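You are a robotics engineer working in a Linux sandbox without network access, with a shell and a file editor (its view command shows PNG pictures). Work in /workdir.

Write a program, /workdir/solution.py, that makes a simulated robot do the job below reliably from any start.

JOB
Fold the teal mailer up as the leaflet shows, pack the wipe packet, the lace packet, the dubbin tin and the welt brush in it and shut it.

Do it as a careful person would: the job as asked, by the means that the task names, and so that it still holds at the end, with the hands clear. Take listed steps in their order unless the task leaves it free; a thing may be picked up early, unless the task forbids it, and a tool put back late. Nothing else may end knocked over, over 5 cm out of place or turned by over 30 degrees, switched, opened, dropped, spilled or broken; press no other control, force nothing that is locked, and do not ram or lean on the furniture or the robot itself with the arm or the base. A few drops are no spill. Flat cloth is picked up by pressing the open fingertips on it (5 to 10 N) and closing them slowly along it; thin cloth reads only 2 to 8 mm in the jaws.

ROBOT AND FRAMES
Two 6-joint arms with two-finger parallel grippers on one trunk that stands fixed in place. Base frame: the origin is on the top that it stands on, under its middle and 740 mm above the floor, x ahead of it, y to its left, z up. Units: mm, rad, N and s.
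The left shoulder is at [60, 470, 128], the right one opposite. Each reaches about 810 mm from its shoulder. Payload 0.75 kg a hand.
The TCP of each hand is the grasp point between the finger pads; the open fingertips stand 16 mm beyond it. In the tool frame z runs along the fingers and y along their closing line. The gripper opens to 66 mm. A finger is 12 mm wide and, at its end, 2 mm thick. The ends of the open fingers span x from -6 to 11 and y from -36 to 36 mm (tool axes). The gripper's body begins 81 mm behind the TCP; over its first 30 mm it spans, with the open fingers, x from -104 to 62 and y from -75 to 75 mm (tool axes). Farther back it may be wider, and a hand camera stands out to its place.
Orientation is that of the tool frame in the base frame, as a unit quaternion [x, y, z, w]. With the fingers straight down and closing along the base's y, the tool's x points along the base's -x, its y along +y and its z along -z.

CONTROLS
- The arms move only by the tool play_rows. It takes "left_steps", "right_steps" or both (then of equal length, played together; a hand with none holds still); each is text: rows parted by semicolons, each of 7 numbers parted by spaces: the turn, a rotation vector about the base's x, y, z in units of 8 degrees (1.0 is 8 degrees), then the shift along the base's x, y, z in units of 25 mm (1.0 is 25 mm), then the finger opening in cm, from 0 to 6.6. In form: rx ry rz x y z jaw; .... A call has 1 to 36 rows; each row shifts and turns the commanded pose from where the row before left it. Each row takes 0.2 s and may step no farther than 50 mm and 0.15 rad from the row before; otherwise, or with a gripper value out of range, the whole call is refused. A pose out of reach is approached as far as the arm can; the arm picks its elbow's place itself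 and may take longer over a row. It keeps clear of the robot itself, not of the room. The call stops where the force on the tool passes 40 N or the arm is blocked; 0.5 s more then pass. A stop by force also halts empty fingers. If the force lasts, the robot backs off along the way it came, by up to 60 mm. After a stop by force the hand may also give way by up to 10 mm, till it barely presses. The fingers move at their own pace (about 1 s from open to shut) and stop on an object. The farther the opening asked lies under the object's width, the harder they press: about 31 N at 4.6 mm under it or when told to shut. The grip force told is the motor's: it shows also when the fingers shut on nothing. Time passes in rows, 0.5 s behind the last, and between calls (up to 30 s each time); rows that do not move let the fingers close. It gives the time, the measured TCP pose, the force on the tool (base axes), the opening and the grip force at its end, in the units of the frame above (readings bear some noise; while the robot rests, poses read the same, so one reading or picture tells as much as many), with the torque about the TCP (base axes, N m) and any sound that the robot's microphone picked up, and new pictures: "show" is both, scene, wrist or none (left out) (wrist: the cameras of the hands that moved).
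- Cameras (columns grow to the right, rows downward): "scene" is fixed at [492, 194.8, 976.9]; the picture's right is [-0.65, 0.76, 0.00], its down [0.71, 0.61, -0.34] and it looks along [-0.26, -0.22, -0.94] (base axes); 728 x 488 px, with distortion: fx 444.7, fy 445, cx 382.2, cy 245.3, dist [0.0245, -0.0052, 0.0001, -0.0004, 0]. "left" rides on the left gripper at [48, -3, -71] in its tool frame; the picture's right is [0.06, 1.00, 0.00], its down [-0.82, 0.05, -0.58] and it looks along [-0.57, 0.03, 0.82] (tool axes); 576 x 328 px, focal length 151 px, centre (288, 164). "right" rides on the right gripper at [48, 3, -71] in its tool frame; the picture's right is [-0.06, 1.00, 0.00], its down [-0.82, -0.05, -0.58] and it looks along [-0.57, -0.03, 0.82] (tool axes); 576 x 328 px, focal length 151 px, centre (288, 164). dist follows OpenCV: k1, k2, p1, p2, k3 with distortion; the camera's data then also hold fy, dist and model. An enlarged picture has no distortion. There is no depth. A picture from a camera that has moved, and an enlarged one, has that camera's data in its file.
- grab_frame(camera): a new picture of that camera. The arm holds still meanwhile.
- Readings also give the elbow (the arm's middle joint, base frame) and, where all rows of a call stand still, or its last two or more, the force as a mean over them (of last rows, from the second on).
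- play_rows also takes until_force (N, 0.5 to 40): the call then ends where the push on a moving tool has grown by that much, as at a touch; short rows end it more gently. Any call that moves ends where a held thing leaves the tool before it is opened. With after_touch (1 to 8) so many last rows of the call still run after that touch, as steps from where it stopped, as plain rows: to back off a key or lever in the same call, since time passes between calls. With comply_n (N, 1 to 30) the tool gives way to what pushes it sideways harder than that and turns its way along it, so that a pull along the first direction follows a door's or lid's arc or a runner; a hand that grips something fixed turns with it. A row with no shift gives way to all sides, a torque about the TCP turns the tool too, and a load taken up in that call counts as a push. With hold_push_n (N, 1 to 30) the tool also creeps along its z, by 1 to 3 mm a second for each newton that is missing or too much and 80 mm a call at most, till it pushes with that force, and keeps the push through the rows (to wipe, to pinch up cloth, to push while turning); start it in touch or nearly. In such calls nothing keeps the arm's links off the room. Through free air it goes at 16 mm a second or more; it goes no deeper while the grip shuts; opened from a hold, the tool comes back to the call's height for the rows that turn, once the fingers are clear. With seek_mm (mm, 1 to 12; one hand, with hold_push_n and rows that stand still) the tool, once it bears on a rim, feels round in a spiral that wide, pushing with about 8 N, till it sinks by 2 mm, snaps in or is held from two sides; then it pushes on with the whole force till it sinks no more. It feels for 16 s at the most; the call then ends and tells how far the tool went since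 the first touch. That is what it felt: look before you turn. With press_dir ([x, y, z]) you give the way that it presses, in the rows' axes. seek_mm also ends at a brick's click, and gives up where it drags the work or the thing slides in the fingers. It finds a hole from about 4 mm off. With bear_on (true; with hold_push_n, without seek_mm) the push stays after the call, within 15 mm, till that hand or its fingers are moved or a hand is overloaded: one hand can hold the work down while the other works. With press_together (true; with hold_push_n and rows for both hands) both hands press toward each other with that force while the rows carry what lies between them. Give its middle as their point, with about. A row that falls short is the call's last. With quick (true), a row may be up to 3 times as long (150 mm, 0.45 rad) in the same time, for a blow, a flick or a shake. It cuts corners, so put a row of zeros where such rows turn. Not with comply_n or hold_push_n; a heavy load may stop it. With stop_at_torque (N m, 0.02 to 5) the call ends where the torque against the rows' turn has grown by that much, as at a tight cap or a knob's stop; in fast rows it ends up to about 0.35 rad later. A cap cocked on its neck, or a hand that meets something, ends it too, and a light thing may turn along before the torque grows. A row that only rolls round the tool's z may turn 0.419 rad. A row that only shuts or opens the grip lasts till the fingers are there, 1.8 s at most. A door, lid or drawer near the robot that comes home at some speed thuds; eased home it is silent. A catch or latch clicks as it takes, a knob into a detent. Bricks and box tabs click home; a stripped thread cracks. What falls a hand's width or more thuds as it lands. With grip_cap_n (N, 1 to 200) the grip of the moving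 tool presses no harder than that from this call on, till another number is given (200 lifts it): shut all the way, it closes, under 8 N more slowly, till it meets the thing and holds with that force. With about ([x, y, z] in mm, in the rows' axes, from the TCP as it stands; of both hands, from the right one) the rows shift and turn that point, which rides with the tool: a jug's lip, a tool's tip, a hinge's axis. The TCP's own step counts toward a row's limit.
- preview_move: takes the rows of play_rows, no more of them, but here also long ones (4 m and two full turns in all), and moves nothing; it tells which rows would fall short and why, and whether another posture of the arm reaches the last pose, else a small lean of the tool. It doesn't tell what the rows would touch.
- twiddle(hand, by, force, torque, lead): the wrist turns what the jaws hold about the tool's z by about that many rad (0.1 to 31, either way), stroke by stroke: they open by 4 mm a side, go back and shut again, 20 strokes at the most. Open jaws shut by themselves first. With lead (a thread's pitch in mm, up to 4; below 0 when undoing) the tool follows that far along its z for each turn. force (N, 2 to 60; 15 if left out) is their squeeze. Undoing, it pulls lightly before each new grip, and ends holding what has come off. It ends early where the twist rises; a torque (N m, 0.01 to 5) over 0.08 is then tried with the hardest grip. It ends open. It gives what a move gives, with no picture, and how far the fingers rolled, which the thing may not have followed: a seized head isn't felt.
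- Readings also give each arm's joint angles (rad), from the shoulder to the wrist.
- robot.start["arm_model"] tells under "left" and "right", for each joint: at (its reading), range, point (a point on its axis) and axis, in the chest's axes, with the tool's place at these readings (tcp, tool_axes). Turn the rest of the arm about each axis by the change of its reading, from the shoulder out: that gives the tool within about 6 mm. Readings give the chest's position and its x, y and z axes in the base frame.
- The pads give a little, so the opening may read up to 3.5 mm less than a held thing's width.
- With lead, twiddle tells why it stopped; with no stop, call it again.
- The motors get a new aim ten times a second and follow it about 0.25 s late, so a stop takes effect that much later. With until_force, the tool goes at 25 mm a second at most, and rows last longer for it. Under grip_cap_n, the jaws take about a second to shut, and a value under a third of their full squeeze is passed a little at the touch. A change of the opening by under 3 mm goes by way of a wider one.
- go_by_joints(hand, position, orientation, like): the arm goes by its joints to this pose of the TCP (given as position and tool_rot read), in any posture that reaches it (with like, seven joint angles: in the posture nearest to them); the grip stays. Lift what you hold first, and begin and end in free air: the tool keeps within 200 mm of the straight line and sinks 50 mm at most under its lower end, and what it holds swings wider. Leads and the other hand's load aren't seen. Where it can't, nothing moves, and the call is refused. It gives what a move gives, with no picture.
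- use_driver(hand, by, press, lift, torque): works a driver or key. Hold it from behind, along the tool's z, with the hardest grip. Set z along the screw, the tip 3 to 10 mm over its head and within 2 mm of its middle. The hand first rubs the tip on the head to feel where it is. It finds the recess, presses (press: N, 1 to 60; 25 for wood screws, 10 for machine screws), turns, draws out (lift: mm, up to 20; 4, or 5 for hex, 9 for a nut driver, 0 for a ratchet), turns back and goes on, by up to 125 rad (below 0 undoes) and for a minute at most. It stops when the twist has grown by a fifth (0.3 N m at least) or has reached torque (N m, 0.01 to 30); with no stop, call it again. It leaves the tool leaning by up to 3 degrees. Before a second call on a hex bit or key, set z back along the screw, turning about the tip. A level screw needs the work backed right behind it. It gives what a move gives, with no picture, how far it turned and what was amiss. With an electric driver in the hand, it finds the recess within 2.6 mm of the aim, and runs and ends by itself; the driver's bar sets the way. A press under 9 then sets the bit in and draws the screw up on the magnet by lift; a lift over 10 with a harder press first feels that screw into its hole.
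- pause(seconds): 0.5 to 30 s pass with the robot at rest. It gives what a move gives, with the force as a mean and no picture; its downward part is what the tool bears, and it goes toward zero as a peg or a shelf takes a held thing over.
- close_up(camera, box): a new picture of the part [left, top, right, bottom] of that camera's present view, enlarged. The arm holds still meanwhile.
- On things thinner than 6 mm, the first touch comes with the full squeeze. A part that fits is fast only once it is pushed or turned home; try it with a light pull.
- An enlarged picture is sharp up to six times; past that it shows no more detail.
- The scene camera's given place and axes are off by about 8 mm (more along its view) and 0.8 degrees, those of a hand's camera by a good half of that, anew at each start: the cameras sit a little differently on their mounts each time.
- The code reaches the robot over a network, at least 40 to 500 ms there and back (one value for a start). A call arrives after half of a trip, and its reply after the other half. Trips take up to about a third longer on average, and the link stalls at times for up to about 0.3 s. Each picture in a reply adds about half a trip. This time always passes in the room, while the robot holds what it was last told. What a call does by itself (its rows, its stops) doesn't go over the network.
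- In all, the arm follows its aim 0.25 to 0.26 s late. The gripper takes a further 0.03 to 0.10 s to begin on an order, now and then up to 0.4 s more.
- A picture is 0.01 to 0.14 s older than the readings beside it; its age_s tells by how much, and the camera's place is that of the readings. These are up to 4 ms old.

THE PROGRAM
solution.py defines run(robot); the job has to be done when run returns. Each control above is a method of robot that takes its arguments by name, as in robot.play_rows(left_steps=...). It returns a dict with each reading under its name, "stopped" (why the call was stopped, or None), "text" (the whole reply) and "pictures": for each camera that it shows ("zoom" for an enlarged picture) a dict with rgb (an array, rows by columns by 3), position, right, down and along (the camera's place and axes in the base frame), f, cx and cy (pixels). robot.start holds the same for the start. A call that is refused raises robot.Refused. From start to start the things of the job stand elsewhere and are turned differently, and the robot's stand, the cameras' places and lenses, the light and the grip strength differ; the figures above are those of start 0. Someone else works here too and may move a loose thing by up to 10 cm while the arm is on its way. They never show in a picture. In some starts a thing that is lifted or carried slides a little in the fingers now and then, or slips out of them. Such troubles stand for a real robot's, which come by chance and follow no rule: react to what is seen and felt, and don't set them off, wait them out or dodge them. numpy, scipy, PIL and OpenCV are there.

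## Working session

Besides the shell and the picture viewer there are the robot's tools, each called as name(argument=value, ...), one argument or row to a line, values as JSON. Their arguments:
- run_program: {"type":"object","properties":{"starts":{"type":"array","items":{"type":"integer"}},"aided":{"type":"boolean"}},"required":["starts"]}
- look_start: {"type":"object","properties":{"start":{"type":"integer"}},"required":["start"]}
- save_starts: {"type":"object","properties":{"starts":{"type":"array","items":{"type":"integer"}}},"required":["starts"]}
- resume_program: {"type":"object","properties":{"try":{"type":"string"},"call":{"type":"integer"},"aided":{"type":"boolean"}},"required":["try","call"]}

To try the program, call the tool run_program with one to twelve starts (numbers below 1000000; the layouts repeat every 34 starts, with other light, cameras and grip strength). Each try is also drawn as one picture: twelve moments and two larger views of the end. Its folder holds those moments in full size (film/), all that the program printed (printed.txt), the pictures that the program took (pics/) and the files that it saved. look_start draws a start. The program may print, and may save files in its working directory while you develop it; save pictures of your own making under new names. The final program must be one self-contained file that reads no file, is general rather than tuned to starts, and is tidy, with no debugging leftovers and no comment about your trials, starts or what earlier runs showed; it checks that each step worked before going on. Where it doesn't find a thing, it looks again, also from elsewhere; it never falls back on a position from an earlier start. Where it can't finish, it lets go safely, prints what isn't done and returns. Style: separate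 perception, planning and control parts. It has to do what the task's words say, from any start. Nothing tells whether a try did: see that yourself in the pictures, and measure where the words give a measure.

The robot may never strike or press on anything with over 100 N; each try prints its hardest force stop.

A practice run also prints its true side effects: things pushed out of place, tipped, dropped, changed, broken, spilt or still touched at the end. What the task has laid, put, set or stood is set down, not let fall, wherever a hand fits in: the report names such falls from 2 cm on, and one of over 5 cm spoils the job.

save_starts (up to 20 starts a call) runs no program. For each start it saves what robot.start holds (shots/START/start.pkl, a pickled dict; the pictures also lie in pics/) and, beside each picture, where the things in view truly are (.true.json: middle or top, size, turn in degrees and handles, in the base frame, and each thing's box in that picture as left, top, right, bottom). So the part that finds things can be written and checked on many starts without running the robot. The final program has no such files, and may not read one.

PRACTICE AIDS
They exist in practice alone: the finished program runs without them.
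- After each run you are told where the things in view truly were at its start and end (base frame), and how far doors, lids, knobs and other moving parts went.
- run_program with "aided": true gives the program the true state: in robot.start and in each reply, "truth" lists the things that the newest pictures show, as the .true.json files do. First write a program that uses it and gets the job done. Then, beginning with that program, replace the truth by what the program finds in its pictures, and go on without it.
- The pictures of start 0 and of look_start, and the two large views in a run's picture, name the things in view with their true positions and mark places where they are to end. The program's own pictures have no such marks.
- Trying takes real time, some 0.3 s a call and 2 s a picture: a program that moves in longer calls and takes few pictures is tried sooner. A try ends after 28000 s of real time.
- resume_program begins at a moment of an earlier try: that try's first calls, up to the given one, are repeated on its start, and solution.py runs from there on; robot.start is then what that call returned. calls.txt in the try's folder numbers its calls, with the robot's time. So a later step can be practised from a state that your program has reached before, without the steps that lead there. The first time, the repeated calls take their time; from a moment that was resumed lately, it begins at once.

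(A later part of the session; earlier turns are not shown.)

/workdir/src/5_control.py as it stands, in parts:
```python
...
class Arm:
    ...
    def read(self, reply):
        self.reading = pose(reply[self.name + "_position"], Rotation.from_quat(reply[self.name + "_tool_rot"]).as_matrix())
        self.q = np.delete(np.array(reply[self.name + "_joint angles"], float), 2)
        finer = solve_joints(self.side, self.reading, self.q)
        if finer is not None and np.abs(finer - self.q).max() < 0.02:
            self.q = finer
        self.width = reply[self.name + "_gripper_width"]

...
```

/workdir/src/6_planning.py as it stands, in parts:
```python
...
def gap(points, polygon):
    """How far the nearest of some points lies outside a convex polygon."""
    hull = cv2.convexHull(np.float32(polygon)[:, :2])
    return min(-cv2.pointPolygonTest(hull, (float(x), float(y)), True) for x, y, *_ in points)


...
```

```bash
cd /workdir; cat src/3_perception.py src/4_things.py
```

```text
# ======================================================================================
# Perception: pictures, and the mailer in them
# ======================================================================================

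TEAL = 0.13  # (green - red) / (green + red) above which a pixel is taken for the card
WOOD = -0.04  # and below which it is taken for the table


def tealness(rgb):
    return (rgb[..., 1] - rgb[..., 0]) / (rgb[..., 1] + rgb[..., 0] + 20)


def told_pose(picture):
    axes = np.c_[picture["right"], picture["down"], picture["along"]]
    return pose(picture["position"], Rotation.from_matrix(axes).as_matrix())


class View:
    """A picture, with its lens and its camera's pose in the base frame."""

    def __init__(self, picture, correction=np.eye(4)):
        self.image = cv2.GaussianBlur(picture["rgb"].astype(np.float32), (0, 0), 0.8)
        self.teal = tealness(self.image)
        self.size = np.array(self.teal.shape[::-1])
        self.f = picture["f"]
        self.focal = np.array([self.f, picture.get("fy", self.f)])
        self.centre = np.array([picture["cx"], picture["cy"]]) - 0.5
        self.distortion = picture.get("dist", (0, 0))
        self.pose = correction @ told_pose(picture)

    def project(self, points, camera=None):
        """The pixels and depths of points; `camera` is the camera's pose in their frame, if not the base frame."""
        camera = self.pose if camera is None else camera
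        seen = (points - camera[:3, 3]) @ camera[:3, :3]
        xy = seen[..., :2] / np.maximum(seen[..., 2:], 1e-3)
        r2 = np.minimum((xy**2).sum(-1, keepdims=True), 3)
        return xy * (1 + self.distortion[0] * r2 + self.distortion[1] * r2**2) * self.focal + self.centre, seen[..., 2]

    def shows(self, pixels, depths):
        return (depths > 20) & (pixels > 3).all(-1) & (pixels < self.size - 4).all(-1)


def look_up(image, pixels):
    """The image's values at a table of pixels; zero outside it."""
    return cv2.remap(image, pixels.astype(np.float32), None, cv2.INTER_LINEAR)


def card_distance(placed, eye, points):
    """For each panel and point, how far from the eye the line of sight meets that panel, in units of the point's own distance."""
    eyes = np.einsum("kji,kj->ki", placed[:, :3, :3], eye - placed[:, :3, 3])[:, None]
    rays = (points - eye) @ placed[:, :3, :3]
    own = np.arange(len(placed))[:, None]
    nearest = np.full(rays.shape[:2], np.inf)
    for face in (0.3, CARD - 0.3):
        t = (face - eyes[..., 2]) / np.where(rays[..., 2] == 0, 1e-9, rays[..., 2])
        met = (t > 0) & (panel_at(eyes[..., :2] + rays[..., :2] * t[..., None]) == own)
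        nearest = np.minimum(nearest, np.where(met, t, np.inf))
    return nearest


class Edges:
    """Where a picture should change from the card's teal to the table or to the card's brown cut.

    `margin` is how far, in mm, no other panel may lie beyond an edge against the table.
    """

    def __init__(self, view, camera, placed, margin=1.5, panels=None):
        eye = camera[:3, 3]
        chosen = np.flatnonzero(np.ones(len(SAMPLES.panel)) if panels is None else panels[SAMPLES.panel])
        self.panel, crease = SAMPLES.panel[chosen], SAMPLES.crease[chosen]
        axes = placed[self.panel, :3, :3]
        upper = ((eye - placed[self.panel, :3, 3]) * axes[:, :, 2]).sum(1) > CARD / 2
        self.local = np.c_[SAMPLES.xy[chosen], np.where(crease, CARD / 2, upper * CARD), np.ones(len(chosen))]
        points = self.place(placed)
        ray = unit(points - eye)
        tangent, outward = (np.einsum("nij,nj->ni", axes, v[chosen]) for v in (SAMPLES.tangent, SAMPLES.outward))
        across = unit(np.cross(ray, tangent))
        facing = (across * outward).sum(1)
        across *= np.where(facing < 0, -1, 1)[:, None]
        cut = np.maximum(0, -(outward * ray).sum(1)) * CARD * ~crease
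        self.bulge = crease * CARD / 2

        distance = np.linalg.norm(points - eye, axis=1)
        met = card_distance(placed, eye, points + across * (self.bulge - 0.6)[:, None])
        met[self.panel, np.arange(len(chosen))] = np.inf
        visible = (1 - met.min(0)) * distance < 2.5
        clear = np.ones(len(chosen), bool)
        for gap in np.arange(1.5, margin + 0.1, 3):
            clear &= np.isinf(card_distance(placed, eye, points + across * (self.bulge + cut + gap)[:, None])).all(0)

        self.pixel, depth = view.project(points, camera)
        self.scale = view.f / np.maximum(depth, 1)  # pixels a mm
        along = view.project(points + tangent, camera)[0] - self.pixel
        self.normal = unit(np.c_[-along[:, 1], along[:, 0]])
        self.normal *= np.sign((self.normal * (view.project(points + across, camera)[0] - self.pixel)).sum(1))[:, None]
        self.clear = clear
        self.keep(visible & view.shows(self.pixel, depth) & (clear | (cut * self.scale > 1.2)))

    def keep(self, which):
        for name, value in vars(self).items():
            setattr(self, name, value[which])

    def place(self, placed):
        return np.einsum("nij,nj->ni", placed[self.panel, :3], self.local)

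    def profiles(self, image, offsets):
        """The image across each edge, at offsets in pixels."""
        steps = offsets + (self.bulge * self.scale)[:, None]
        return look_up(image, self.pixel[:, None] + self.normal[:, None] * steps[..., None])

    def match(self, view, reach):
        """Keep the edges that the picture shows within `reach` mm, and note where it does."""
        if not len(self.panel):
            self.found = self.pixel
            return
        limit = np.clip(reach * self.scale, 2.5, 70)[:, None]
        offsets = np.arange(-int(limit.max()) - 4, int(limit.max()) + 5)
        colours = self.profiles(view.image, offsets)
        teal, excess = tealness(colours), colours[..., 1] - colours[..., 0]

        def shifted(table, by):
            return np.roll(table, -by, 1)

        drop = shifted(excess, -1) - shifted(excess, 1)
        beyond = np.minimum.reduce([shifted(teal, by) for by in (1, 2, 3, 4)])
        good = (shifted(teal, -2) > TEAL) & (beyond < np.minimum(shifted(teal, -2) - 0.12, WOOD if reach > 2.6 else 0.15))
        good &= (drop >= shifted(drop, -1)) & (drop >= shifted(drop, 1)) & (drop > 4) & (np.abs(offsets) <= limit)
        merit = np.where(good, np.sqrt(np.abs(drop)) * (1.5 - np.abs(offsets) / limit), 0)
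        rows, best = np.arange(len(merit)), np.clip(merit.argmax(1), 1, len(offsets) - 2)
        before, peak, after = (drop[rows, best + by] for by in (-1, 0, 1))
        fraction = np.clip((before - after) / np.minimum(2 * (before - 2 * peak + after), -1e-6), -0.5, 0.5)
        self.found = self.pixel + self.normal * (offsets[best] + fraction)[:, None]
        self.keep(merit[rows, best] > 0)

    def misfit(self, view, camera, placed):
        return ((view.project(self.place(placed), camera)[0] - self.found) * self.normal).sum(1) / self.scale

    def support(self, view):
        """How many of the edges the picture bears out, less those that it gainsays."""
        if not len(self.panel):
            return 0.0
        teal = self.profiles(view.teal, np.maximum(self.scale, 0.8)[:, None] * np.arange(-4, 4.1))
        inner, outer = teal[:, :5].max(1), teal[:, 3:].min(1)
        seen = (inner > TEAL) & (outer < np.minimum(inner - 0.12, 0.15)) & (teal[:, :5].argmax(1) <= teal[:, 3:].argmin(1) + 3)
        return float(seen.sum() - (inner < WOOD).sum() - 0.5 * (~seen & (outer > TEAL)).sum())


@dataclass
class Fit:
    x: np.ndarray
    covariance: np.ndarray
    inliers: int


def fit_model(views, state, sigma, reach, panels=None):
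    """Fit parameters, with a zero-mean prior of width sigma, to edges that lie up to `reach` mm off.

    state(x) gives the views' cameras in the mailer's frame, and the crease angles.
    """
    sigma = np.asarray(sigma, float)
    x = np.zeros(len(sigma))
    for span in [r for r in (30, 25, 18, 12, 8, 5, 3, 2, 1.5) if r <= reach]:
        cameras, angles = state(x)
        edges = [Edges(view, camera, fold(angles), 5 if span > 2.6 else 1.5, panels) for view, camera in zip(views, cameras)]
        for view, found in zip(views, edges):
            found.match(view, span)

        def residuals(x):
            cameras, angles = state(x)
            placed = fold(angles)
            return np.concatenate([e.misfit(v, c, placed) for v, c, e in zip(views, cameras, edges)])

        x, misfit, covariance = robust_step(residuals, x, sigma, span / 5, 0.25 / max(span / 5, 0.5) ** 2)
    return Fit(x, covariance, int((np.abs(misfit) < 0.7).sum()))


def fit_camera(view, place, ahead, sigma, reach):
    """Fit a view's camera pose to the flat blank at `place`, turning it about a point `ahead` mm before it.

    Returns the pose of that point's frame as fitted, and the fit.
    """
    about = pose([0, 0, ahead])
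    start = inverse(place) @ view.pose @ about
    fit = fit_model([view], lambda x: ([start @ twist(x) @ inverse(about)], {}), sigma, reach)
    return place @ start @ twist(fit.x), fit


class Mailer:
    """What is known of the mailer: its place on the table and its crease angles."""

    def __init__(self, place=np.eye(4)):
        self.place = place
        self.angles = {name: 0.0 for name in PANELS}

    def search(self, view, span, yaw_span):
        """Find the mailer in one view, up to `span` mm and `yaw_span` degrees from its supposed place."""
        placed = fold(self.angles)
        for step, yaw_step in ((12, 5), (4, 1.5)):
            camera = inverse(self.place) @ view.pose
            ground = np.stack(np.meshgrid(np.arange(-330, 170, 10), np.arange(-270, 271, 10), [1.5]), -1).reshape(-1, 3)
            met = card_distance(placed, camera[:3, 3], ground).min(0)
            on = np.isfinite(met)
            shape = on.reshape(55, 50).astype(np.uint8)
            around = (cv2.dilate(shape, np.ones((7, 7))) > shape).ravel()
            points = np.r_[camera[:3, 3] + (ground[on] - camera[:3, 3]) * met[on, None], ground[around]]
            weights = np.r_[np.ones(on.sum()), -np.ones(around.sum())]
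            card = np.float32(view.teal > TEAL) - np.float32(view.teal < WOOD)
            offsets = np.arange(-span, span + 1, step)
            shifts = np.stack(np.meshgrid(offsets, offsets, [0]), -1).reshape(-1, 3)
            options = []
            for yaw in yaw_of(self.place) + np.radians(np.arange(-yaw_span, yaw_span + 0.1, yaw_step)):
                turned = planar(*self.place[:2, 3], yaw)
                score = look_up(card, view.project(put(turned, points) + shifts[:, None])[0]) @ weights
                options.append((score.max(), pose(shifts[score.argmax()]) @ turned))
            score, self.place = max(options, key=lambda option: option[0])
            span, yaw_span = step, yaw_step
        return score / len(weights)

    def refine(self, views, reach, slack, panels=None):
        """Fit the place, and the angles named in `slack` (with how many degrees each may be off)."""

        def state(x):
            angles = dict(self.angles, **{name: self.angles[name] + d for name, d in zip(slack, x[3:])})
            return [inverse(self.place @ planar(*x[:3])) @ view.pose for view in views], angles

        fit = fit_model(views, state, [10, 10, 0.08, *slack.values()], reach, panels)
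        self.angles = state(fit.x)[1]
        self.place = self.place @ planar(*fit.x[:3])
        return fit

    def edges(self, views, angles, panels=None):
        placed = fold(angles)
        return [Edges(view, inverse(self.place) @ view.pose, placed, panels=panels) for view in views]

    def choose(self, views, candidates):
        """Adopt that combination of the candidate angles of some creases which the views bear out best."""
        panels = carried_by(candidates)

        def support(angles):
            return sum(edges.support(view) for view, edges in zip(views, self.edges(views, angles, panels)))

        self.angles = max((dict(self.angles, **dict(zip(candidates, c))) for c in product(*candidates.values())), key=support)

    def agreement(self, views, panels=None):
        """The share of its edges that the views bear out, less the share that they gainsay."""
        edges = self.edges(views, self.angles, panels)
        return sum(e.support(view) for view, e in zip(views, edges)) / (1 + sum(len(e.panel) for e in edges))
# ======================================================================================
# Perception: the things to be packed
# ======================================================================================

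# Colours as log(red / green), log(blue / green) and log(green), each less the table's: (mean, tolerance).
TABLE = (0, 0, -0.1), (0.1, 0.1, 0.5)
PALE = (-0.23, 0.18, 0.7), (0.1, 0.1, 0.42)
YELLOW = (-0.08, -0.75, 0.45), (0.18, 0.45, 0.45)
RED = (0.8, 0.08, -0.8), (0.55, 0.25, 0.8)
LIGHT_WOOD = (-0.04, -0.07, 0.42), (0.08, 0.08, 0.24)
TEAL_INK = (-0.85, 0.24, 0.1), (0.45, 0.2, 0.8)


@dataclass
class Thing:
    """A thing's make, and the frame under its middle, with X along its length."""

    name: str
    size: tuple
    colour: tuple
    trim: tuple = None  # the colour of its stripe or rim
    round: bool = False
    place: np.ndarray = None

    def outline(self, margin=0.0):
        corners = np.array([[1, 1, 0], [-1, 1, 0], [-1, -1, 0], [1, -1, 0]])
        return put(self.place, corners * (np.array(self.size) / 2 + margin))

    def zones(self, yaw, step):
        """Its top's plain part, its trim and the ring around it, as masks of `step` mm a cell."""
        half = np.array(self.size[:2]) / 2
        cells = np.arange(-(np.hypot(*half) // step) - 4, np.hypot(*half) // step + 4.5) * step
        uv = np.stack(np.meshgrid(cells, cells), -1) @ turn(UP, yaw)[:2, :2]
        out = np.linalg.norm(uv, axis=-1) - half[0] if self.round else (np.abs(uv) - half).max(-1)
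        top = np.clip(0.5 - out / step, 0, 1)
        trim = top * np.clip(0.5 + (out + 5 if self.round else uv[..., 1] - 0.6 * half[1]) / step, 0, 1) * bool(self.trim)
        return top - trim, trim, np.clip(0.5 - (out - 3 * step - 2) / step, 0, 1) - top


def things_to_pack():
    return [
        Thing("wipe packet", (70, 48, 17), PALE, TEAL_INK),
        Thing("lace packet", (75, 40, 17), YELLOW, TEAL_INK),
        Thing("dubbin tin", (55, 55, 18), PALE, RED, round=True),
        Thing("welt brush", (80, 26, 20), LIGHT_WOOD),
    ]


def log_colours(rgb):
    red, green, blue = np.moveaxis(np.log(rgb + 8), -1, 0)
    return np.stack([red - green, blue - green, green], -1)


def likeness(colours, colour):
    mean, tolerance = colour
    return np.exp(-((((colours - mean) / tolerance) ** 2).sum(-1) ** 2) / 2).astype(np.float32)


def from_above(view, low, high, height, step):
    """The level plane at a height as the view shows it, in colours less the table's; also the cells' places."""
    cells = np.stack(np.meshgrid(*(np.arange(a, b, step) for a, b in zip(low, high)), [height]), -1)[:, :, 0]
    pixels, depths = view.project(cells)
    blur = max(0.3 * step * view.f / max(np.median(depths), 100), 0.3)
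    colours = log_colours(look_up(cv2.GaussianBlur(view.image, (0, 0), blur), pixels))
    colours[~view.shows(pixels, depths)] = 9
    everywhere = log_colours(view.image[::4, ::4]).reshape(-1, 3)
    wood = everywhere[(everywhere[:, 0] > 0.15) & (everywhere[:, 1] < -0.1)]
    if len(wood):
        colours -= np.median(wood, axis=0)
    table = likeness(colours, TABLE)
    window = (int(130 / step),) * 2
    colours[..., 2] -= cv2.blur(table * colours[..., 2], window) / (cv2.blur(table, window) + 0.02)
    return colours, cells


def spot(thing, view, low, high, ground=0.0):
    """Where between the corners low and high a view shows the thing lying at a height: how well it does, and the place."""
    yaws = np.arange(0, 1 if thing.round else 360 if thing.trim else 180, 12.0)
    for step, yaw_step in ((3.0, 3), (1.5, 1), (0.75, 0)):
        colours, cells = from_above(view, np.subtract(low, 70), np.add(high, 70), ground + thing.size[2], step)
        plain, trimmed = likeness(colours, thing.colour), likeness(colours, thing.trim or thing.colour)
        backdrop = cv2.blur(likeness(colours, TEAL_INK if ground else TABLE), (int(120 / step),) * 2)
        allowed = (backdrop > 0.2) & (cells[..., :2] >= low).all(-1) & (cells[..., :2] <= high).all(-1)
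        options = []
        for yaw in yaws:
            body, trim, ring = (zone / max(zone.sum(), 1) for zone in thing.zones(np.radians(yaw), step))
            score = cv2.filter2D(plain, -1, body - ring)
            if thing.trim:
                score *= np.sqrt(np.abs(cv2.filter2D(trimmed, -1, trim)))
            best = np.unravel_index(np.where(allowed, score, -1).argmax(), score.shape)
            options.append((score[best] * allowed[best], *cells[best][:2], yaw))
        score, x, y, yaw = max(options)
        low, high = np.array([x, y]) - 2 * step, np.array([x, y]) + 2 * step
        yaws = [0] if thing.round else yaw + yaw_step * np.arange(-3, 4)
    return score, pose([0, 0, ground]) @ planar(x, y, np.radians(yaw))
```

```bash
cd /workdir; cat dev/hooks.py dev/e.py mk lg build.py tools/L.py tools/dry.py
```

```text
# ---- dev hooks (never in the final file)
import pickle,os,time,sys,builtins,traceback,json
np.set_printoptions(precision=1,suppress=True,linewidth=200)
DEV=dict(views=[],told={},truth={},log=None,last={})
def note(*a): builtins.print(*a,file=DEV['log'],flush=True)
def vs(v,d=0): return '('+' '.join('%.*f'%(d,x) for x in v)+')'
def short(n): return n.replace('front ','f').replace('back ','b')
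def true_angles(things):
    A={}
    for t in things:
        if 'now' in t and t['name'].startswith('teal mailer '):
            n=t['name'][12:];sd='+' if 'right' in n else '-' if 'left' in n else ''
            n=n.replace('right ','').replace('left ','').replace(' wall','').replace('wall ','').replace('lid w','w').replace(' flap','')
            A[n+sd]=t['now']
    return A
def true_place():
    m=DEV['truth'].get('teal mailer')
    return None if m is None else planar(*m['centre'][:2],np.radians((m['yaw']-90+90)%180-90))
def place_error(P):
    T=true_place()
    return '' if T is None else 'err'+vs([*(P[:2,3]-T[:2,3]),np.degrees(yaw_of(P)-yaw_of(T))],1)
class Spy:
    def __init__(s,robot): s._r=robot;s.start=robot.start;s.Refused=robot.Refused;s._took(robot.start)
    def _took(s,r):
        if 'time_s' in r: DEV['last']=r
        for t in r.get('truth',[]): DEV['truth'][t['name']]=t
        DEV['fresh']=r.get('truth',[])
        if r.get('heard'): note('  HEARD',r['heard'])
        return r
    def __getattr__(s,n):
        f=getattr(s._r,n)
        return (lambda *a,**k:s._took(f(*a,**k))) if callable(f) else f
def calls(): return DEV['robot']._r._n-1+DEV.get('base',0)
def tell(rig,place,msg,sides=SIDES):
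    r=DEV['last'];s=f"{msg} #{calls()} t{r['time_s']:.0f}";Mi=inverse(place)
    for k in sides:
        a=rig.arm[k];s+=f" {a.name[0]}{vs(put(Mi,a.tip()))} e{vs(Mi[:3,:3]@-a.lag())} F{vs(Mi[:3,:3]@r[a.name+'_ft_force'])} w{a.width:.0f}"
    m=DEV['truth'].get('teal mailer')
    if m:
        key=(*m['centre'],m['yaw'],m['tilt'])
        if key!=DEV.get('mkey'): s+=f" | {vs(m['centre'])} {m['yaw']-90:.0f} {m['tilt'] or ''}"
        DEV['mkey']=key
    ch={n:v for n,v in true_angles(DEV['truth'].values()).items() if abs(v-DEV['told'].get(n,0))>1.5};DEV['told'].update(ch)
    note(s,*[f"{short(n)}={v:.0f}" for n,v in sorted(ch.items())])
_view=Rig.view
def _spied_view(self,side=None,points=None):
    v=_view(self,side,points);v.index=len(DEV['views'])
    DEV['views'].append(dict(side=side,pose=v.pose,call=calls(),by=sys._getframe(1).f_code.co_name,truth=dict(DEV['truth']),fresh=[t['name'] for t in DEV['fresh']],
        tool={k:(a.true(),a.width) for k,a in self.arm.items()}))
    return v
Rig.view=_spied_view
def dev(main):
    def run(robot):
        DEV['log']=open('log.txt','w');DEV['robot']=spy=Spy(robot);globals()['print']=note;t0=time.time()
        try: main(spy)
        except Exception: note("\n".join(l[:170] for l in traceback.format_exc().splitlines()[-9:] if "^^" not in l and "~~" not in l))
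        note('END t=%.0f real=%.0f cpu=%.0f'%(DEV['last']['time_s'],time.time()-t0,time.process_time()))
        pickle.dump({k:DEV.get(k) for k in ('views','looks')},open('views.pkl','wb'));DEV['log'].close()
    return run
def start_number(): return int(os.getcwd().split('start')[-1])
_go=Job.go
def _spied_go(self,sides,ways,**k):
    DEV['job']=self
    try: _go(self,sides,ways,**k)
    finally:
        f=sys._getframe(1)
        if f.f_code.co_name not in ('away','let_go'):
            tell(self.rig,self.mailer.place,f' {f.f_code.co_name[:12]}:{f.f_lineno}',np.atleast_1d(sides).tolist())
Job.go=_spied_go
_follow=Rig.follow
def _spied_follow(self,side,ways,**k):
    for w in ways: _follow(self,side,[w],**k);tell(self,DEV['job'].mailer.place,'  follow'+vs(self.arm[side].push[:3]),[side])
Rig.follow=_spied_follow
_look=Lookout.look
def _spied_look(self,*doubts):
    m=self.mailer;rec=dict(place=m.place,angles=dict(m.angles),doubts=doubts,first=len(DEV['views']));DEV.setdefault('looks',[]).append(rec);t0=time.process_time()
    try: _look(self,*doubts)
    finally:
        rec['last']=len(DEV['views']);T=true_angles(DEV['truth'].values());names=[n for d in doubts for n in d]
        note(f" LOOK{len(DEV['looks'])-1} #{calls()}",vs([*m.place[:2,3],np.degrees(yaw_of(m.place))]),place_error(m.place),'agree %.2f'%DEV.get('agree',0),
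             *[f"{short(n)}={m.angles[n]:.0f}/{T.get(n,-999):.0f}" for n in PANELS if n in names or abs(m.angles[n]-T.get(n,0))>5],'cpu%.0f'%(time.process_time()-t0))
Lookout.look=_spied_look
_agree=Mailer.agreement
def _spied_agree(self,*a): DEV['agree']=_agree(self,*a);return DEV['agree']
Mailer.agreement=_spied_agree
_spot=spot
def spot(thing,view,*a):
    sc,P=_spot(thing,view,*a);t=DEV['truth'].get(thing.name)
    note(f' SPOT v{view.index}',thing.name,'%.2f'%sc,vs(P[:3,3]),'true '+vs(t['centre'])+f" dyaw {(np.degrees(yaw_of(P))-t['yaw']+90)%180-90:.0f} tilt {t['tilt']}" if t else '');return sc,P
def save_state(job,i):
    lens={n:{k:v for k,v in vars(l).items() if k not in ('image','teal')} for n,l in job.rig.lens.items()}
    pickle.dump(dict(step=i,call=calls(),arms={k:vars(a) for k,a in job.rig.arm.items()},lens=lens,corr=job.rig.scene_correction,mailer=vars(job.mailer),
        things={t.name:t.place for t in job.lookout.things},loose=[t.name for t in job.loose],latched=job.latched,truth=DEV['truth']),open(f'state{i}.pkl','wb'))
def load_state(path,robot):
    S=pickle.load(open(path,'rb'));job=Job.__new__(Job);rig=job.rig=Rig.__new__(Rig);rig.robot=robot;rig.clicks=0;rig.scene_correction=S['corr'];rig.arm={};rig.lens={}
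    for k,d in S['arms'].items(): rig.arm[k]=Arm.__new__(Arm);vars(rig.arm[k]).update(d)
    for k,d in S['lens'].items(): rig.lens[k]=View.__new__(View);vars(rig.lens[k]).update(d)
    job.lookout=Lookout(rig);job.mailer,job.look=job.lookout.mailer,job.lookout.look;vars(job.mailer).update(S['mailer'])
    for t in job.lookout.things: t.place=S['things'][t.name]
    job.loose=[t for t in job.lookout.things if t.name in S['loose']];job.latched=S['latched'];DEV['base']=S['call'];DEV['truth']={**S['truth'],**DEV['truth']}
    return job,S['step']
def whole(robot,state=None,until=99,tries=None):
    job,first=load_state(state,robot) if state else (Job(robot),0);DEV['job']=job
    if tries: globals()['TRIES']=tries
    for i,(title,step) in enumerate(job.steps()):
        if first<=i<until:
            save_state(job,i);note(f"STEP {i} {title} #{calls()} t{DEV['last']['time_s']:.0f}")
            if not attempt(job,title,step): note('GAVE UP at',i,title);return job
    save_state(job,min(until,i+1));note('DONE #%d'%calls(),*[f"{short(n)}={v:.0f}" for n,v in sorted(true_angles(DEV['truth'].values()).items())]);return job
@dev
def run(robot): whole(robot,tries=2)
#!/bin/sh
cd /workdir && python3 build.py dev/hooks.py dev/e.py && python3 -m py_compile solution.py && rm -rf __pycache__
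#!/bin/sh
# lg [pattern]: logs of the last run
cd /workdir; n=$(ls runs | tail -1 | cut -c1-3); for d in runs/${n}_*; do echo "== $d"; grep -E "${1:-.}" $d/log.txt; done
"""build.py [extra files]: src/*.py (+ extra dev files) -> solution.py"""
import sys,glob
def source(extra=()): return '\n\n'.join(open(f).read().strip('\n')+'\n' for f in sorted(glob.glob('/workdir/src/*.py'))+list(extra))
if __name__=='__main__': open('/workdir/solution.py','w').write(source(sys.argv[1:]))
"""from L import * : the program's parts + helpers for offline tests"""
import sys,json,pickle,glob,time,os
sys.path[:0]=['/workdir','/workdir/tools']
for _f in sorted(glob.glob('/workdir/src/*.py')): exec(compile(open(_f).read(),_f,'exec'))
from mont import mont
np.set_printoptions(precision=1,suppress=True,linewidth=200)
def shot(n): return pickle.load(open(f'/workdir/shots/{n}/start.pkl','rb'))
def shot_truth(n):
    T={}
    for f in glob.glob(f'/workdir/shots/{n}/pics/*.true.json'): T.update({t['name']:t for t in json.load(open(f))['things']})
    return T
def load_pic(png):
    d=json.load(open(png[:-4]+'.json'));d['rgb']=cv2.imread(png)[...,::-1].copy();return d
def run_views(d):
    """views of a dev run, with their recorded poses"""
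    D=pickle.load(open(d+'/views.pkl','rb'));files=[f for f in sorted(glob.glob(d+'/pics/*.png'),key=lambda f:int(os.path.basename(f).split('_')[0])) if '/000_' not in f]
    files=files[len(files)-len(D['views']):]
    for r,f in zip(D['views'],files): r['file']=f
    return D
def view_of(r):
    v=View(load_pic(r['file']));v.pose=r['pose'];return v
"""dry run of the whole job on a kinematic stand-in: reach, wrist singularity, clearances. dry.py START [all]"""
from L import *
import L
from scipy.spatial import cKDTree
def box(x,y,z,st=8):
    g=np.stack(np.meshgrid(*[np.linspace(a,b,max(2,int((b-a)/st)+1)) for a,b in (x,y,z)],indexing='ij'),-1)
    m=np.ones(g.shape[:3],bool);m[1:-1,1:-1,1:-1]=False;return g[m]
BODY=np.r_[box((-22,22),(-76,76),(-103,-73)),box((40,60),(-9,9),(-95,-75)),box((-110,-60),(-24,24),(-140,-95)),box((-60,50),(-20,20),(-130,-90)),box((-25,25),(-32,32),(-200,-103))]
def fingers(j):
    P=[]
    for z in np.arange(16,-74,-6.):
        f=min(1,(16-z)/71);o=min(26,1.5+(16-z)*24/61);i=max(0,-z*7/60)
        for s in (1,-1): P+=[(x,s*(j/2+y),z) for x in np.linspace(-4-23*f,7+23*f,4) for y in (i,o)]
    return np.array(P)
DIST=[cv2.distanceTransform(np.uint8(CHART!=i),cv2.DIST_L2,3)/2 for i in range(len(PANELS))]
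def clearance(P,angles):
    out={}
    for n,T,D in zip(PANELS,fold(angles),DIST):
        Q=put(inverse(T),P);c=np.clip(Q[:,:2]*2+650.5,0,1299).astype(int);out[n]=np.hypot(D[c[:,1],c[:,0]],np.maximum(0,np.abs(Q[:,2]-1.5)-1.5)).min()
    return out
n=int(sys.argv[1]);ALL=len(sys.argv)>2;S=shot(n);T=shot_truth(n)
class Robot:
    start=S;Refused=KeyError
    def pause(s,**k): return S
job=Job(Robot());rig=job.rig;rig.take=lambda r:r;L.expect=lambda *a:None;trace=[];flag={}
def play(rows,**k):
    for row in zip(*rows.values()):
        for side,r in zip(rows,row): a=rig.arm[side];a.command_for(*r);a.q=a.aim;a.width=a.jaw
        trace.append({k:(a.q,a.jaw,k in rows) for k,a in rig.arm.items()})
def jump(side,q):
    a=rig.arm[side];q0=a.aim;flag['jump']=1;a.adrift=False
    play({side:[(q0+(q-q0)*t,np.zeros(4),a.jaw) for t in np.linspace(0,1,15)]})
rig.play=play;rig.jump=jump;_move=rig.move
def move(ways,**k):
    f=sys._getframe(1)
    while f.f_code.co_name in('go','grasp','take_front_wall','take_side_wall','follow'): f=f.f_back
    sw=any(w[0].swing for w in ways.values())
    if sw and max(map(len,ways.values()))>1: move2({s:w[:1] for s,w in ways.items()},f,1,**k);move2({s:w[1:] for s,w in ways.items()},f,0,**k)
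    else: move2(ways,f,sw,**k)
def move2(ways,f,sw,**k):
    trace.clear();flag.clear();name=f'{f.f_code.co_name}:{f.f_lineno}'+(' swing' if sw else '')
    try: _move(ways,**k)
    except Trouble as t: print('  !!',name,t);return
    if not(sw or ALL or len(trace)>2): return
    gap=mast=low=base=1e3;near={};q4=[]
    for t in trace[::1 if sw else 2]+trace[-1:]:
        P={}
        for s,(q,j,moving) in t.items():
            G=rig.arm[s].true(q);P[s]=put(G,np.r_[BODY,fingers(j)])
            if moving:
                hi=P[s][P[s][:,2]>45];mast=min(mast,np.hypot(*hi[:,:2].T).min()-42);low=min(low,P[s][:len(BODY) if not sw else None,2].min());q4.append(q[4])
                base=min(base,np.hypot(*(P[s][P[s][:,2]<200,:2]-shoulder(s)[:2]).T).min(initial=1e3)-70)
                if sw:
                    for p,d in clearance(put(inverse(job.mailer.place),P[s]),job.mailer.angles).items(): near[p]=min(near.get(p,1e3),d)
        gap=min(gap,cKDTree(P[1]).query(P[-1][::2])[0].min())
    w=[f'gap {gap:.0f}']*int(gap<25)+[f'mast {mast:.0f}']*int(mast<30)+[f'base {base:.0f}']*int(base<25)+[f'low {low:.0f}']*int(low<35)+[f'q4 {min(q4):.2f}..{max(q4):.2f}']*int(min(q4)<.35 or max(q4)>2.1)+[f'{p} {d:.0f}' for p,d in near.items() if d<15]+list(flag)
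    if w: print('  ',name,'+'.join(HAND[s][0] for s in ways),*w)
rig.move=move
A=job.mailer.angles;script=[]
def look(*d):
    if script: A.update(script.pop(0))
job.look=look;eye=job.lookout
P0=lambda t,o=0:planar(*t['centre'][:2],np.radians(t['yaw']+o))
job.mailer.place=P0(T['teal mailer'],-90);where={t.name:P0(T[t.name]) for t in eye.things}
def find(things):
    for t in things:
        if t.place is None: rig.move(outlook(210,330));t.place=where[t.name]
eye.find_things=find
def sight(thing,side,near,within):
    if within<50: where[thing.name]=near;print('    put',thing.name,near[:3,3])
    return where[thing.name]
eye.sight=sight
def survey():
    for ways in calibration_ways(job.mailer.place): rig.move({s:[w] for s,w in ways.items()})
job.survey=survey
SC={3:[{},{'back ear+':22},{},{'back ear+':95}],4:[{},{'back ear-':22},{},{'back ear-':95}],5:[{},{'front':25},{},{'front':86,'front ear+':-40,'front ear-':-40}],6:[{},{'front ear+':95}],7:[{},{'front ear-':95}],
 8:[{},{'outer+':47,'top+':47,'inner+':5}],9:[{},{},{'back':80},{'back':87.5},{},{'outer+':90,'top+':82,'inner+':98,'back':85}],10:[{},{'outer-':47,'top-':47,'inner-':5}],11:[{},{'outer-':90,'top-':82,'inner-':98}],
 17:[{},{},{'tuck':56}],18:[{},{'lid':47,'wing+':88,'wing-':88}],19:[{},{'lid':97,'tuck':82}]}
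_away=job.away
def away(*a):
    if script and 'back' not in script[0]: A.update(script[0])
    _away(*a)
job.away=away
for i,(title,step) in enumerate(job.steps()):
    if os.environ.get('ONLY') and i not in eval(os.environ['ONLY']):
        for u in SC.get(i,[]): A.update(u)
        job.mailer.place=SHUTTING_PLACE if i>=12 else ROLLING_PLACE if i>=9 else FOLDING_PLACE if i>=2 else job.mailer.place
        if i==9: job.latched.add(1)
        continue
    print(i,title);script[:]=SC.get(i,[])
    try: step()
    except Trouble as t: print('  !!!',t)
```

```bash
cd /workdir; python3 - <<'E'
import re
p='src/6_planning.py';s=open(p).read()
s=s.replace("hull = cv2.convexHull(np.float32(polygon)[:, :2])","hull = cv2.convexHull(polygon[:, :2].astype(np.float32))")
open(p,'w').write(s)
E
cd tools; time python3 dry.py 23
```

```text
0 find the blank
   survey:74 swing l+r jump
1 make room
    put lace packet [ 60. 280.   0.]
    put welt brush [ 280. -320.    0.]
2 slide the blank between the hands
3 fold the left back ear
   fold_back_ear:130 l low 28
   fold_back_ear:131 l low 28
   fold_back_ear:139 l low 26
   fold_back_ear:140 l gap 17 low 25
4 fold the right back ear
   fold_back_ear:130 r low 28
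   fold_back_ear:131 r low 28
   fold_back_ear:139 r low 26
   fold_back_ear:140 r gap 21 low 25
5 fold the front wall
   fold_front_wall:166 l low 21
   fold_front_wall:167 l low 19
6 fold the left front ear
   fold_front_ear:178 l gap 21
7 fold the right front ear
   fold_front_ear:178 r gap 19
8 crease the left side
   crease_side:197 l low 33
   crease_side:198 l low 32
9 raise the back wall and roll the left side in
   raise_back_wall:223 swing r mast 27
   raise_back_wall:223 r mast 29
   raise_back_wall:224 r gap 16
   raise_back_wall:225 l gap 17
   roll_side:249 swing l low 8
   roll_side:250 l low 34
10 crease the right side
   crease_side:197 r low 33
   crease_side:198 r low 32
11 roll the right side in
   roll_side:249 swing r low 8
   roll_side:250 r low 34
12 bring the box nearer
13 pack the wipe packet
    put wipe packet [166. -30.   3.]
14 pack the lace packet
    put lace packet [166.  30.   3.]
15 pack the dubbin tin
   pick_up:307 swing r base -0
   pick_up:307 r base -0
   pick_up:320 r base -0
   pick_up:322 r base -0
   convey:334 r base 11
    put dubbin tin [166. -30.  20.]
16 pack the welt brush
    put welt brush [166.  30.  20.]
17 fold the tuck flap
18 fold the wings in
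   fold_wings:393 l+r low 13
   fold_wings:394 l+r gap 2
   fold_wings:395 l+r gap 2
   fold_wings:396 l+r gap 12
   fold_wings:397 l+r gap 23
19 shut the lid
   shut_lid:407 l mast 8 low 31
   shut_lid:408 l mast 11 low 27
   shut_lid:415 l mast 10 low 29
real	0m38.602s
user	0m38.040s
sys	0m0.230s
```

```bash
cd /workdir; ./mk
```

```text
(no output)
```

run_program(
  starts=[23,0,6],
  aided=true,
)

```text
start 23: the program ran to its end; ended at 745 s after 364 calls; force stops 2, the hardest at 40 N; side effects: none; picture: runs/059_start23/film.png
truly, at the start (base frame, mm): teal mailer middle [228.0, 7.0, 2.0], turned 88.0 degrees; wipe packet middle [173.0, 325.0, 9.0], turned 32.0 degrees; teal mailer inside top [224.0, 7.0, 3.0], turned 88.0 degrees; lace packet middle [69.0, 249.0, 9.0], turned -11.0 degrees; dubbin tin middle [171.0, -372.0, 9.0], turned -29.0 degrees; welt brush middle [247.0, -301.0, 10.0], turned 85.0 degrees; teal mailer left front ear middle [313.0, -117.0, 2.0], turned to -0.0 degrees (shut 90.0, open 0.0); teal mailer right front ear middle [320.0, 125.0, 2.0], turned to -0.0 degrees (shut 90.0, open 0.0); teal mailer left inner wall middle [222.0, -190.0, 2.0], turned to 0.0 degrees (shut 90.0, open 0.0); teal mailer front wall middle [317.0, 4.0, 2.0], turned to 0.0 degrees (shut 90.0, open 0.0); teal mailer left wall top middle [223.0, -156.0, 2.0], turned to 0.0 degrees (shut 90.0, open 0.0); teal mailer left outer wall middle [224.0, -122.0, 2.0], turned to -0.0 degrees (shut 90.0, open 0.0); teal mailer right outer wall middle [232.0, 135.0, 2.0], turned to -0.0 degrees (shut 90.0, open 0.0); teal mailer right wall top middle [233.0, 169.0, 2.0], turned to 0.0 degrees (shut 90.0, open 0.0); teal mailer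 right inner wall middle [234.0, 203.0, 2.0], turned to 0.0 degrees (shut 90.0, open 0.0); teal mailer right back ear middle [143.0, 130.0, 2.0], turned to 0.0 degrees (shut 90.0, open 0.0)
truly, at the end (base frame, mm): teal mailer middle [223.0, -38.0, 2.0], turned 92.0 degrees; wipe packet middle [173.0, 325.0, 9.0], turned 32.0 degrees; teal mailer inside top [219.0, -38.0, 3.0], turned 92.0 degrees; lace packet middle [62.0, 281.0, 9.0], turned 0.0 degrees; dubbin tin middle [171.0, -372.0, 9.0], turned -29.0 degrees; welt brush middle [283.0, -321.0, 10.0], turned 179.0 degrees; teal mailer right inner wall middle [216.0, 158.0, 3.0], turned to 1.1 degrees (shut 90.0, open 0.0); teal mailer left inner wall middle [231.0, -234.0, 3.0], turned to 0.5 degrees (shut 90.0, open 0.0); teal mailer right wall top middle [217.0, 125.0, 2.0], turned to 1.1 degrees (shut 90.0, open 0.0); teal mailer left wall top middle [230.0, -200.0, 2.0], turned to 0.6 degrees (shut 90.0, open 0.0); teal mailer right front ear middle [257.0, 58.0, 34.0], turned to 90.6 degrees (shut 90.0, open 0.0); teal mailer left front ear middle [264.0, -131.0, 34.0], turned to 90.1 degrees (shut 90.0, open 0.0); teal mailer right outer wall middle [218.0, 91.0, 2.0], turned to 0.4 degrees (shut 90.0, open 0.0); teal mailer left outer wall middle [229.0, -166.0, 2.0], turned to 0.4 degrees (shut 90.0, open 0.0); teal mailer right back ear middle [131.0, 54.0, 28.0], turned to 88.9 degrees (shut 90.0, open 0.0); teal mailer left back ear middle [139.0, -136.0, 28.0], turned to 89.0 degrees (shut 90.0, open 0.0)
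truly, parts that move: teal mailer left front ear turns from 90 (shut) to 0 (open) degrees: -0 at the start, -37 to 131.9 on the way, 90.1 at the end; teal mailer right front ear turns from 90 (shut) to 0 (open) degrees: -0 at the start, -36.5 to 134.1 on the way, 90.6 at the end; teal mailer left inner wall turns from 90 (shut) to 0 (open) degrees: 0 at the start, 0 to 0.7 on the way, 0.5 at the end; teal mailer front wall turns from 90 (shut) to 0 (open) degrees: 0 at the start, 0 to 140.9 on the way, 82.3 at the end; teal mailer left wall top turns from 90 (shut) to 0 (open) degrees: 0 at the start, -0.1 to 0.9 on the way, 0.6 at the end; teal mailer left outer wall turns from 90 (shut) to 0 (open) degrees: -0 at the start, -0 to 2.8 on the way, 0.4 at the end; teal mailer right outer wall turns from 90 (shut) to 0 (open) degrees: -0 at the start, -0 to 7.6 on the way, 0.4 at the end; teal mailer right wall top turns from 90 (shut) to 0 (open) degrees: 0 at the start, -0.1 to 5 on the way, 1.1 at the end

start 0: the program ran to its end; ended at 166 s after 83 calls; force stops 0; side effects: none; picture: runs/059_start0/film.png
truly, at the start (base frame, mm): teal mailer middle [184.0, -3.0, 2.0], turned 117.0 degrees; wipe packet middle [172.0, 371.0, 9.0], turned -140.0 degrees; teal mailer inside top [180.0, -5.0, 3.0], turned 117.0 degrees; lace packet middle [269.0, 247.0, 9.0], turned -138.0 degrees; dubbin tin middle [244.0, -330.0, 9.0], turned -134.0 degrees; welt brush middle [137.0, -298.0, 10.0], turned -66.0 degrees; teal mailer front wall middle [263.0, 38.0, 2.0], turned to 0.0 degrees (shut 90.0, open 0.0); teal mailer right front ear middle [207.0, 145.0, 2.0], turned to -0.0 degrees (shut 90.0, open 0.0); teal mailer left front ear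 middle [318.0, -71.0, 2.0], turned to -0.0 degrees (shut 90.0, open 0.0); teal mailer left wall top middle [258.0, -148.0, 2.0], turned to 0.0 degrees (shut 90.0, open 0.0); teal mailer left inner wall middle [273.0, -178.0, 2.0], turned to 0.0 degrees (shut 90.0, open 0.0); teal mailer left outer wall middle [243.0, -118.0, 2.0], turned to -0.0 degrees (shut 90.0, open 0.0); teal mailer right outer wall middle [125.0, 112.0, 2.0], turned to -0.0 degrees (shut 90.0, open 0.0); teal mailer left back ear middle [161.0, -151.0, 2.0], turned to 0.0 degrees (shut 90.0, open 0.0); teal mailer right inner wall middle [94.0, 171.0, 2.0], turned to 0.0 degrees (shut 90.0, open 0.0); teal mailer back wall middle [104.0, -44.0, 2.0], turned to -0.0 degrees (shut 90.0, open 0.0)
truly, at the end (base frame, mm): teal mailer middle [184.0, -4.0, 2.0], turned 117.0 degrees; wipe packet middle [172.0, 371.0, 9.0], turned -140.0 degrees; teal mailer inside top [180.0, -5.0, 3.0], turned 117.0 degrees; lace packet middle [298.0, 326.0, 9.0], turned -179.0 degrees; dubbin tin middle [244.0, -330.0, 9.0], turned -134.0 degrees; welt brush middle [137.0, -298.0, 10.0], turned -66.0 degrees; teal mailer left inner wall middle [273.0, -178.0, 2.0], turned to -0.0 degrees (shut 90.0, open 0.0); teal mailer left wall top middle [258.0, -149.0, 2.0], turned to 0.0 degrees (shut 90.0, open 0.0); teal mailer right front ear middle [207.0, 144.0, 2.0], turned to 0.0 degrees (shut 90.0, open 0.0); teal mailer left back ear middle [160.0, -152.0, 2.0], turned to 0.0 degrees (shut 90.0, open 0.0); teal mailer left outer wall middle [242.0, -118.0, 2.0], turned to -0.0 degrees (shut 90.0, open 0.0); teal mailer right inner wall middle [94.0, 171.0, 2.0], turned to -0.0 degrees (shut 90.0, open 0.0);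 teal mailer right wall top middle [109.0, 141.0, 2.0], turned to 0.0 degrees (shut 90.0, open 0.0); teal mailer left lid wing middle [75.0, -182.0, 2.0], turned to 0.0 degrees (shut 90.0, open 0.0); teal mailer right outer wall middle [125.0, 111.0, 2.0], turned to 0.0 degrees (shut 90.0, open 0.0); teal mailer left front ear middle [317.0, -71.0, 2.0], turned to 0.0 degrees (shut 90.0, open 0.0)
truly, parts that move: teal mailer front wall turns from 90 (shut) to 0 (open) degrees: 0 at the start, 0 to 0 on the way, 0 at the end; teal mailer right front ear turns from 90 (shut) to 0 (open) degrees: -0 at the start, -0 to -0 on the way, 0 at the end; teal mailer left front ear turns from 90 (shut) to 0 (open) degrees: -0 at the start, -0 to -0 on the way, 0 at the end; teal mailer left wall top turns from 90 (shut) to 0 (open) degrees: 0 at the start, 0 to 0 on the way, 0 at the end; teal mailer left inner wall turns from 90 (shut) to 0 (open) degrees: 0 at the start, 0 to 0 on the way, -0 at the end; teal mailer left outer wall turns from 90 (shut) to 0 (open) degrees: -0 at the start, -0 to -0 on the way, -0 at the end; teal mailer right outer wall turns from 90 (shut) to 0 (open) degrees: -0 at the start, -0 to -0 on the way, 0 at the end; teal mailer left back ear turns from 90 (shut) to 0 (open) degrees: 0 at the start, 0 to 0 on the way, 0 at the end

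start 6: the program ran to its end; ended at 108 s after 85 calls; force stops 0; side effects: none; picture: runs/059_start6/film.png
truly, at the start (base frame, mm): teal mailer middle [288.0, -25.0, 2.0], turned 63.0 degrees; wipe packet middle [99.0, 292.0, 9.0], turned -105.0 degrees; teal mailer inside top [285.0, -23.0, 3.0], turned 63.0 degrees; lace packet middle [228.0, 354.0, 9.0], turned 157.0 degrees; dubbin tin middle [73.0, -241.0, 9.0], turned 135.0 degrees; welt brush middle [225.0, -353.0, 10.0], turned 163.0 degrees; teal mailer right outer wall middle [347.0, 90.0, 2.0], turned to -0.0 degrees (shut 90.0, open 0.0); teal mailer right wall top middle [363.0, 120.0, 2.0], turned to 0.0 degrees (shut 90.0, open 0.0); teal mailer right inner wall middle [378.0, 150.0, 2.0], turned to 0.0 degrees (shut 90.0, open 0.0); teal mailer right back ear middle [265.0, 123.0, 2.0], turned to 0.0 degrees (shut 90.0, open 0.0); teal mailer right front ear middle [422.0, 43.0, 2.0], turned to -0.0 degrees (shut 90.0, open 0.0); teal mailer back wall middle [209.0, 16.0, 2.0], turned to -0.0 degrees (shut 90.0, open 0.0); teal mailer right lid wing middle [180.0, 154.0, 2.0], turned to 0.0 degrees (shut 90.0, open 0.0); teal mailer left front ear middle [312.0, -173.0, 2.0], turned to -0.0 degrees (shut 90.0, open 0.0); teal mailer front wall middle [368.0, -66.0, 2.0], turned to 0.0 degrees (shut 90.0, open 0.0); teal mailer left outer wall middle [229.0, -140.0, 2.0], turned to -0.0 degrees (shut 90.0, open 0.0)
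truly, at the end (base frame, mm): teal mailer middle [288.0, -25.0, 2.0], turned 63.0 degrees; wipe packet middle [99.0, 292.0, 9.0], turned -105.0 degrees; teal mailer inside top [285.0, -23.0, 3.0], turned 63.0 degrees; lace packet middle [228.0, 354.0, 9.0], turned 157.0 degrees; dubbin tin middle [77.0, -282.0, 9.0], turned 135.0 degrees; welt brush middle [225.0, -353.0, 10.0], turned 163.0 degrees; teal mailer left inner wall middle [199.0, -200.0, 2.0], turned to 0.0 degrees (shut 90.0, open 0.0); teal mailer right inner wall middle [378.0, 150.0, 2.0], turned to 0.0 degrees (shut 90.0, open 0.0); teal mailer left wall top middle [214.0, -170.0, 2.0], turned to 0.0 degrees (shut 90.0, open 0.0); teal mailer right wall top middle [363.0, 120.0, 2.0], turned to 0.0 degrees (shut 90.0, open 0.0); teal mailer left outer wall middle [229.0, -140.0, 2.0], turned to -0.0 degrees (shut 90.0, open 0.0); teal mailer right outer wall middle [347.0, 90.0, 2.0], turned to -0.0 degrees (shut 90.0, open 0.0); teal mailer left front ear middle [312.0, -173.0, 2.0], turned to -0.0 degrees (shut 90.0, open 0.0); teal mailer right front ear middle [422.0, 43.0, 2.0], turned to -0.0 degrees (shut 90.0, open 0.0); teal mailer left back ear middle [155.0, -93.0, 2.0], turned to 0.0 degrees (shut 90.0, open 0.0); teal mailer right back ear middle [265.0, 123.0, 2.0], turned to 0.0 degrees (shut 90.0, open 0.0)
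truly, parts that move: teal mailer right outer wall turns from 90 (shut) to 0 (open) degrees: -0 at the start, -0 to -0 on the way, -0 at the end; teal mailer right wall top turns from 90 (shut) to 0 (open) degrees: 0 at the start, 0 to 0 on the way, 0 at the end; teal mailer right inner wall turns from 90 (shut) to 0 (open) degrees: 0 at the start, 0 to 0 on the way, 0 at the end; teal mailer right back ear turns from 90 (shut) to 0 (open) degrees: 0 at the start, 0 to 0 on the way, 0 at the end; teal mailer right front ear turns from 90 (shut) to 0 (open) degrees: -0 at the start, -0 to -0 on the way, -0 at the end; teal mailer back wall turns from 90 (shut) to 0 (open) degrees: -0 at the start, -0 to -0 on the way, -0 at the end; teal mailer right lid wing turns from 90 (shut) to 0 (open) degrees: 0 at the start, 0 to 0 on the way, 0 at the end; teal mailer left front ear turns from 90 (shut) to 0 (open) degrees: -0 at the start, -0 to -0 on the way, -0 at the end
```

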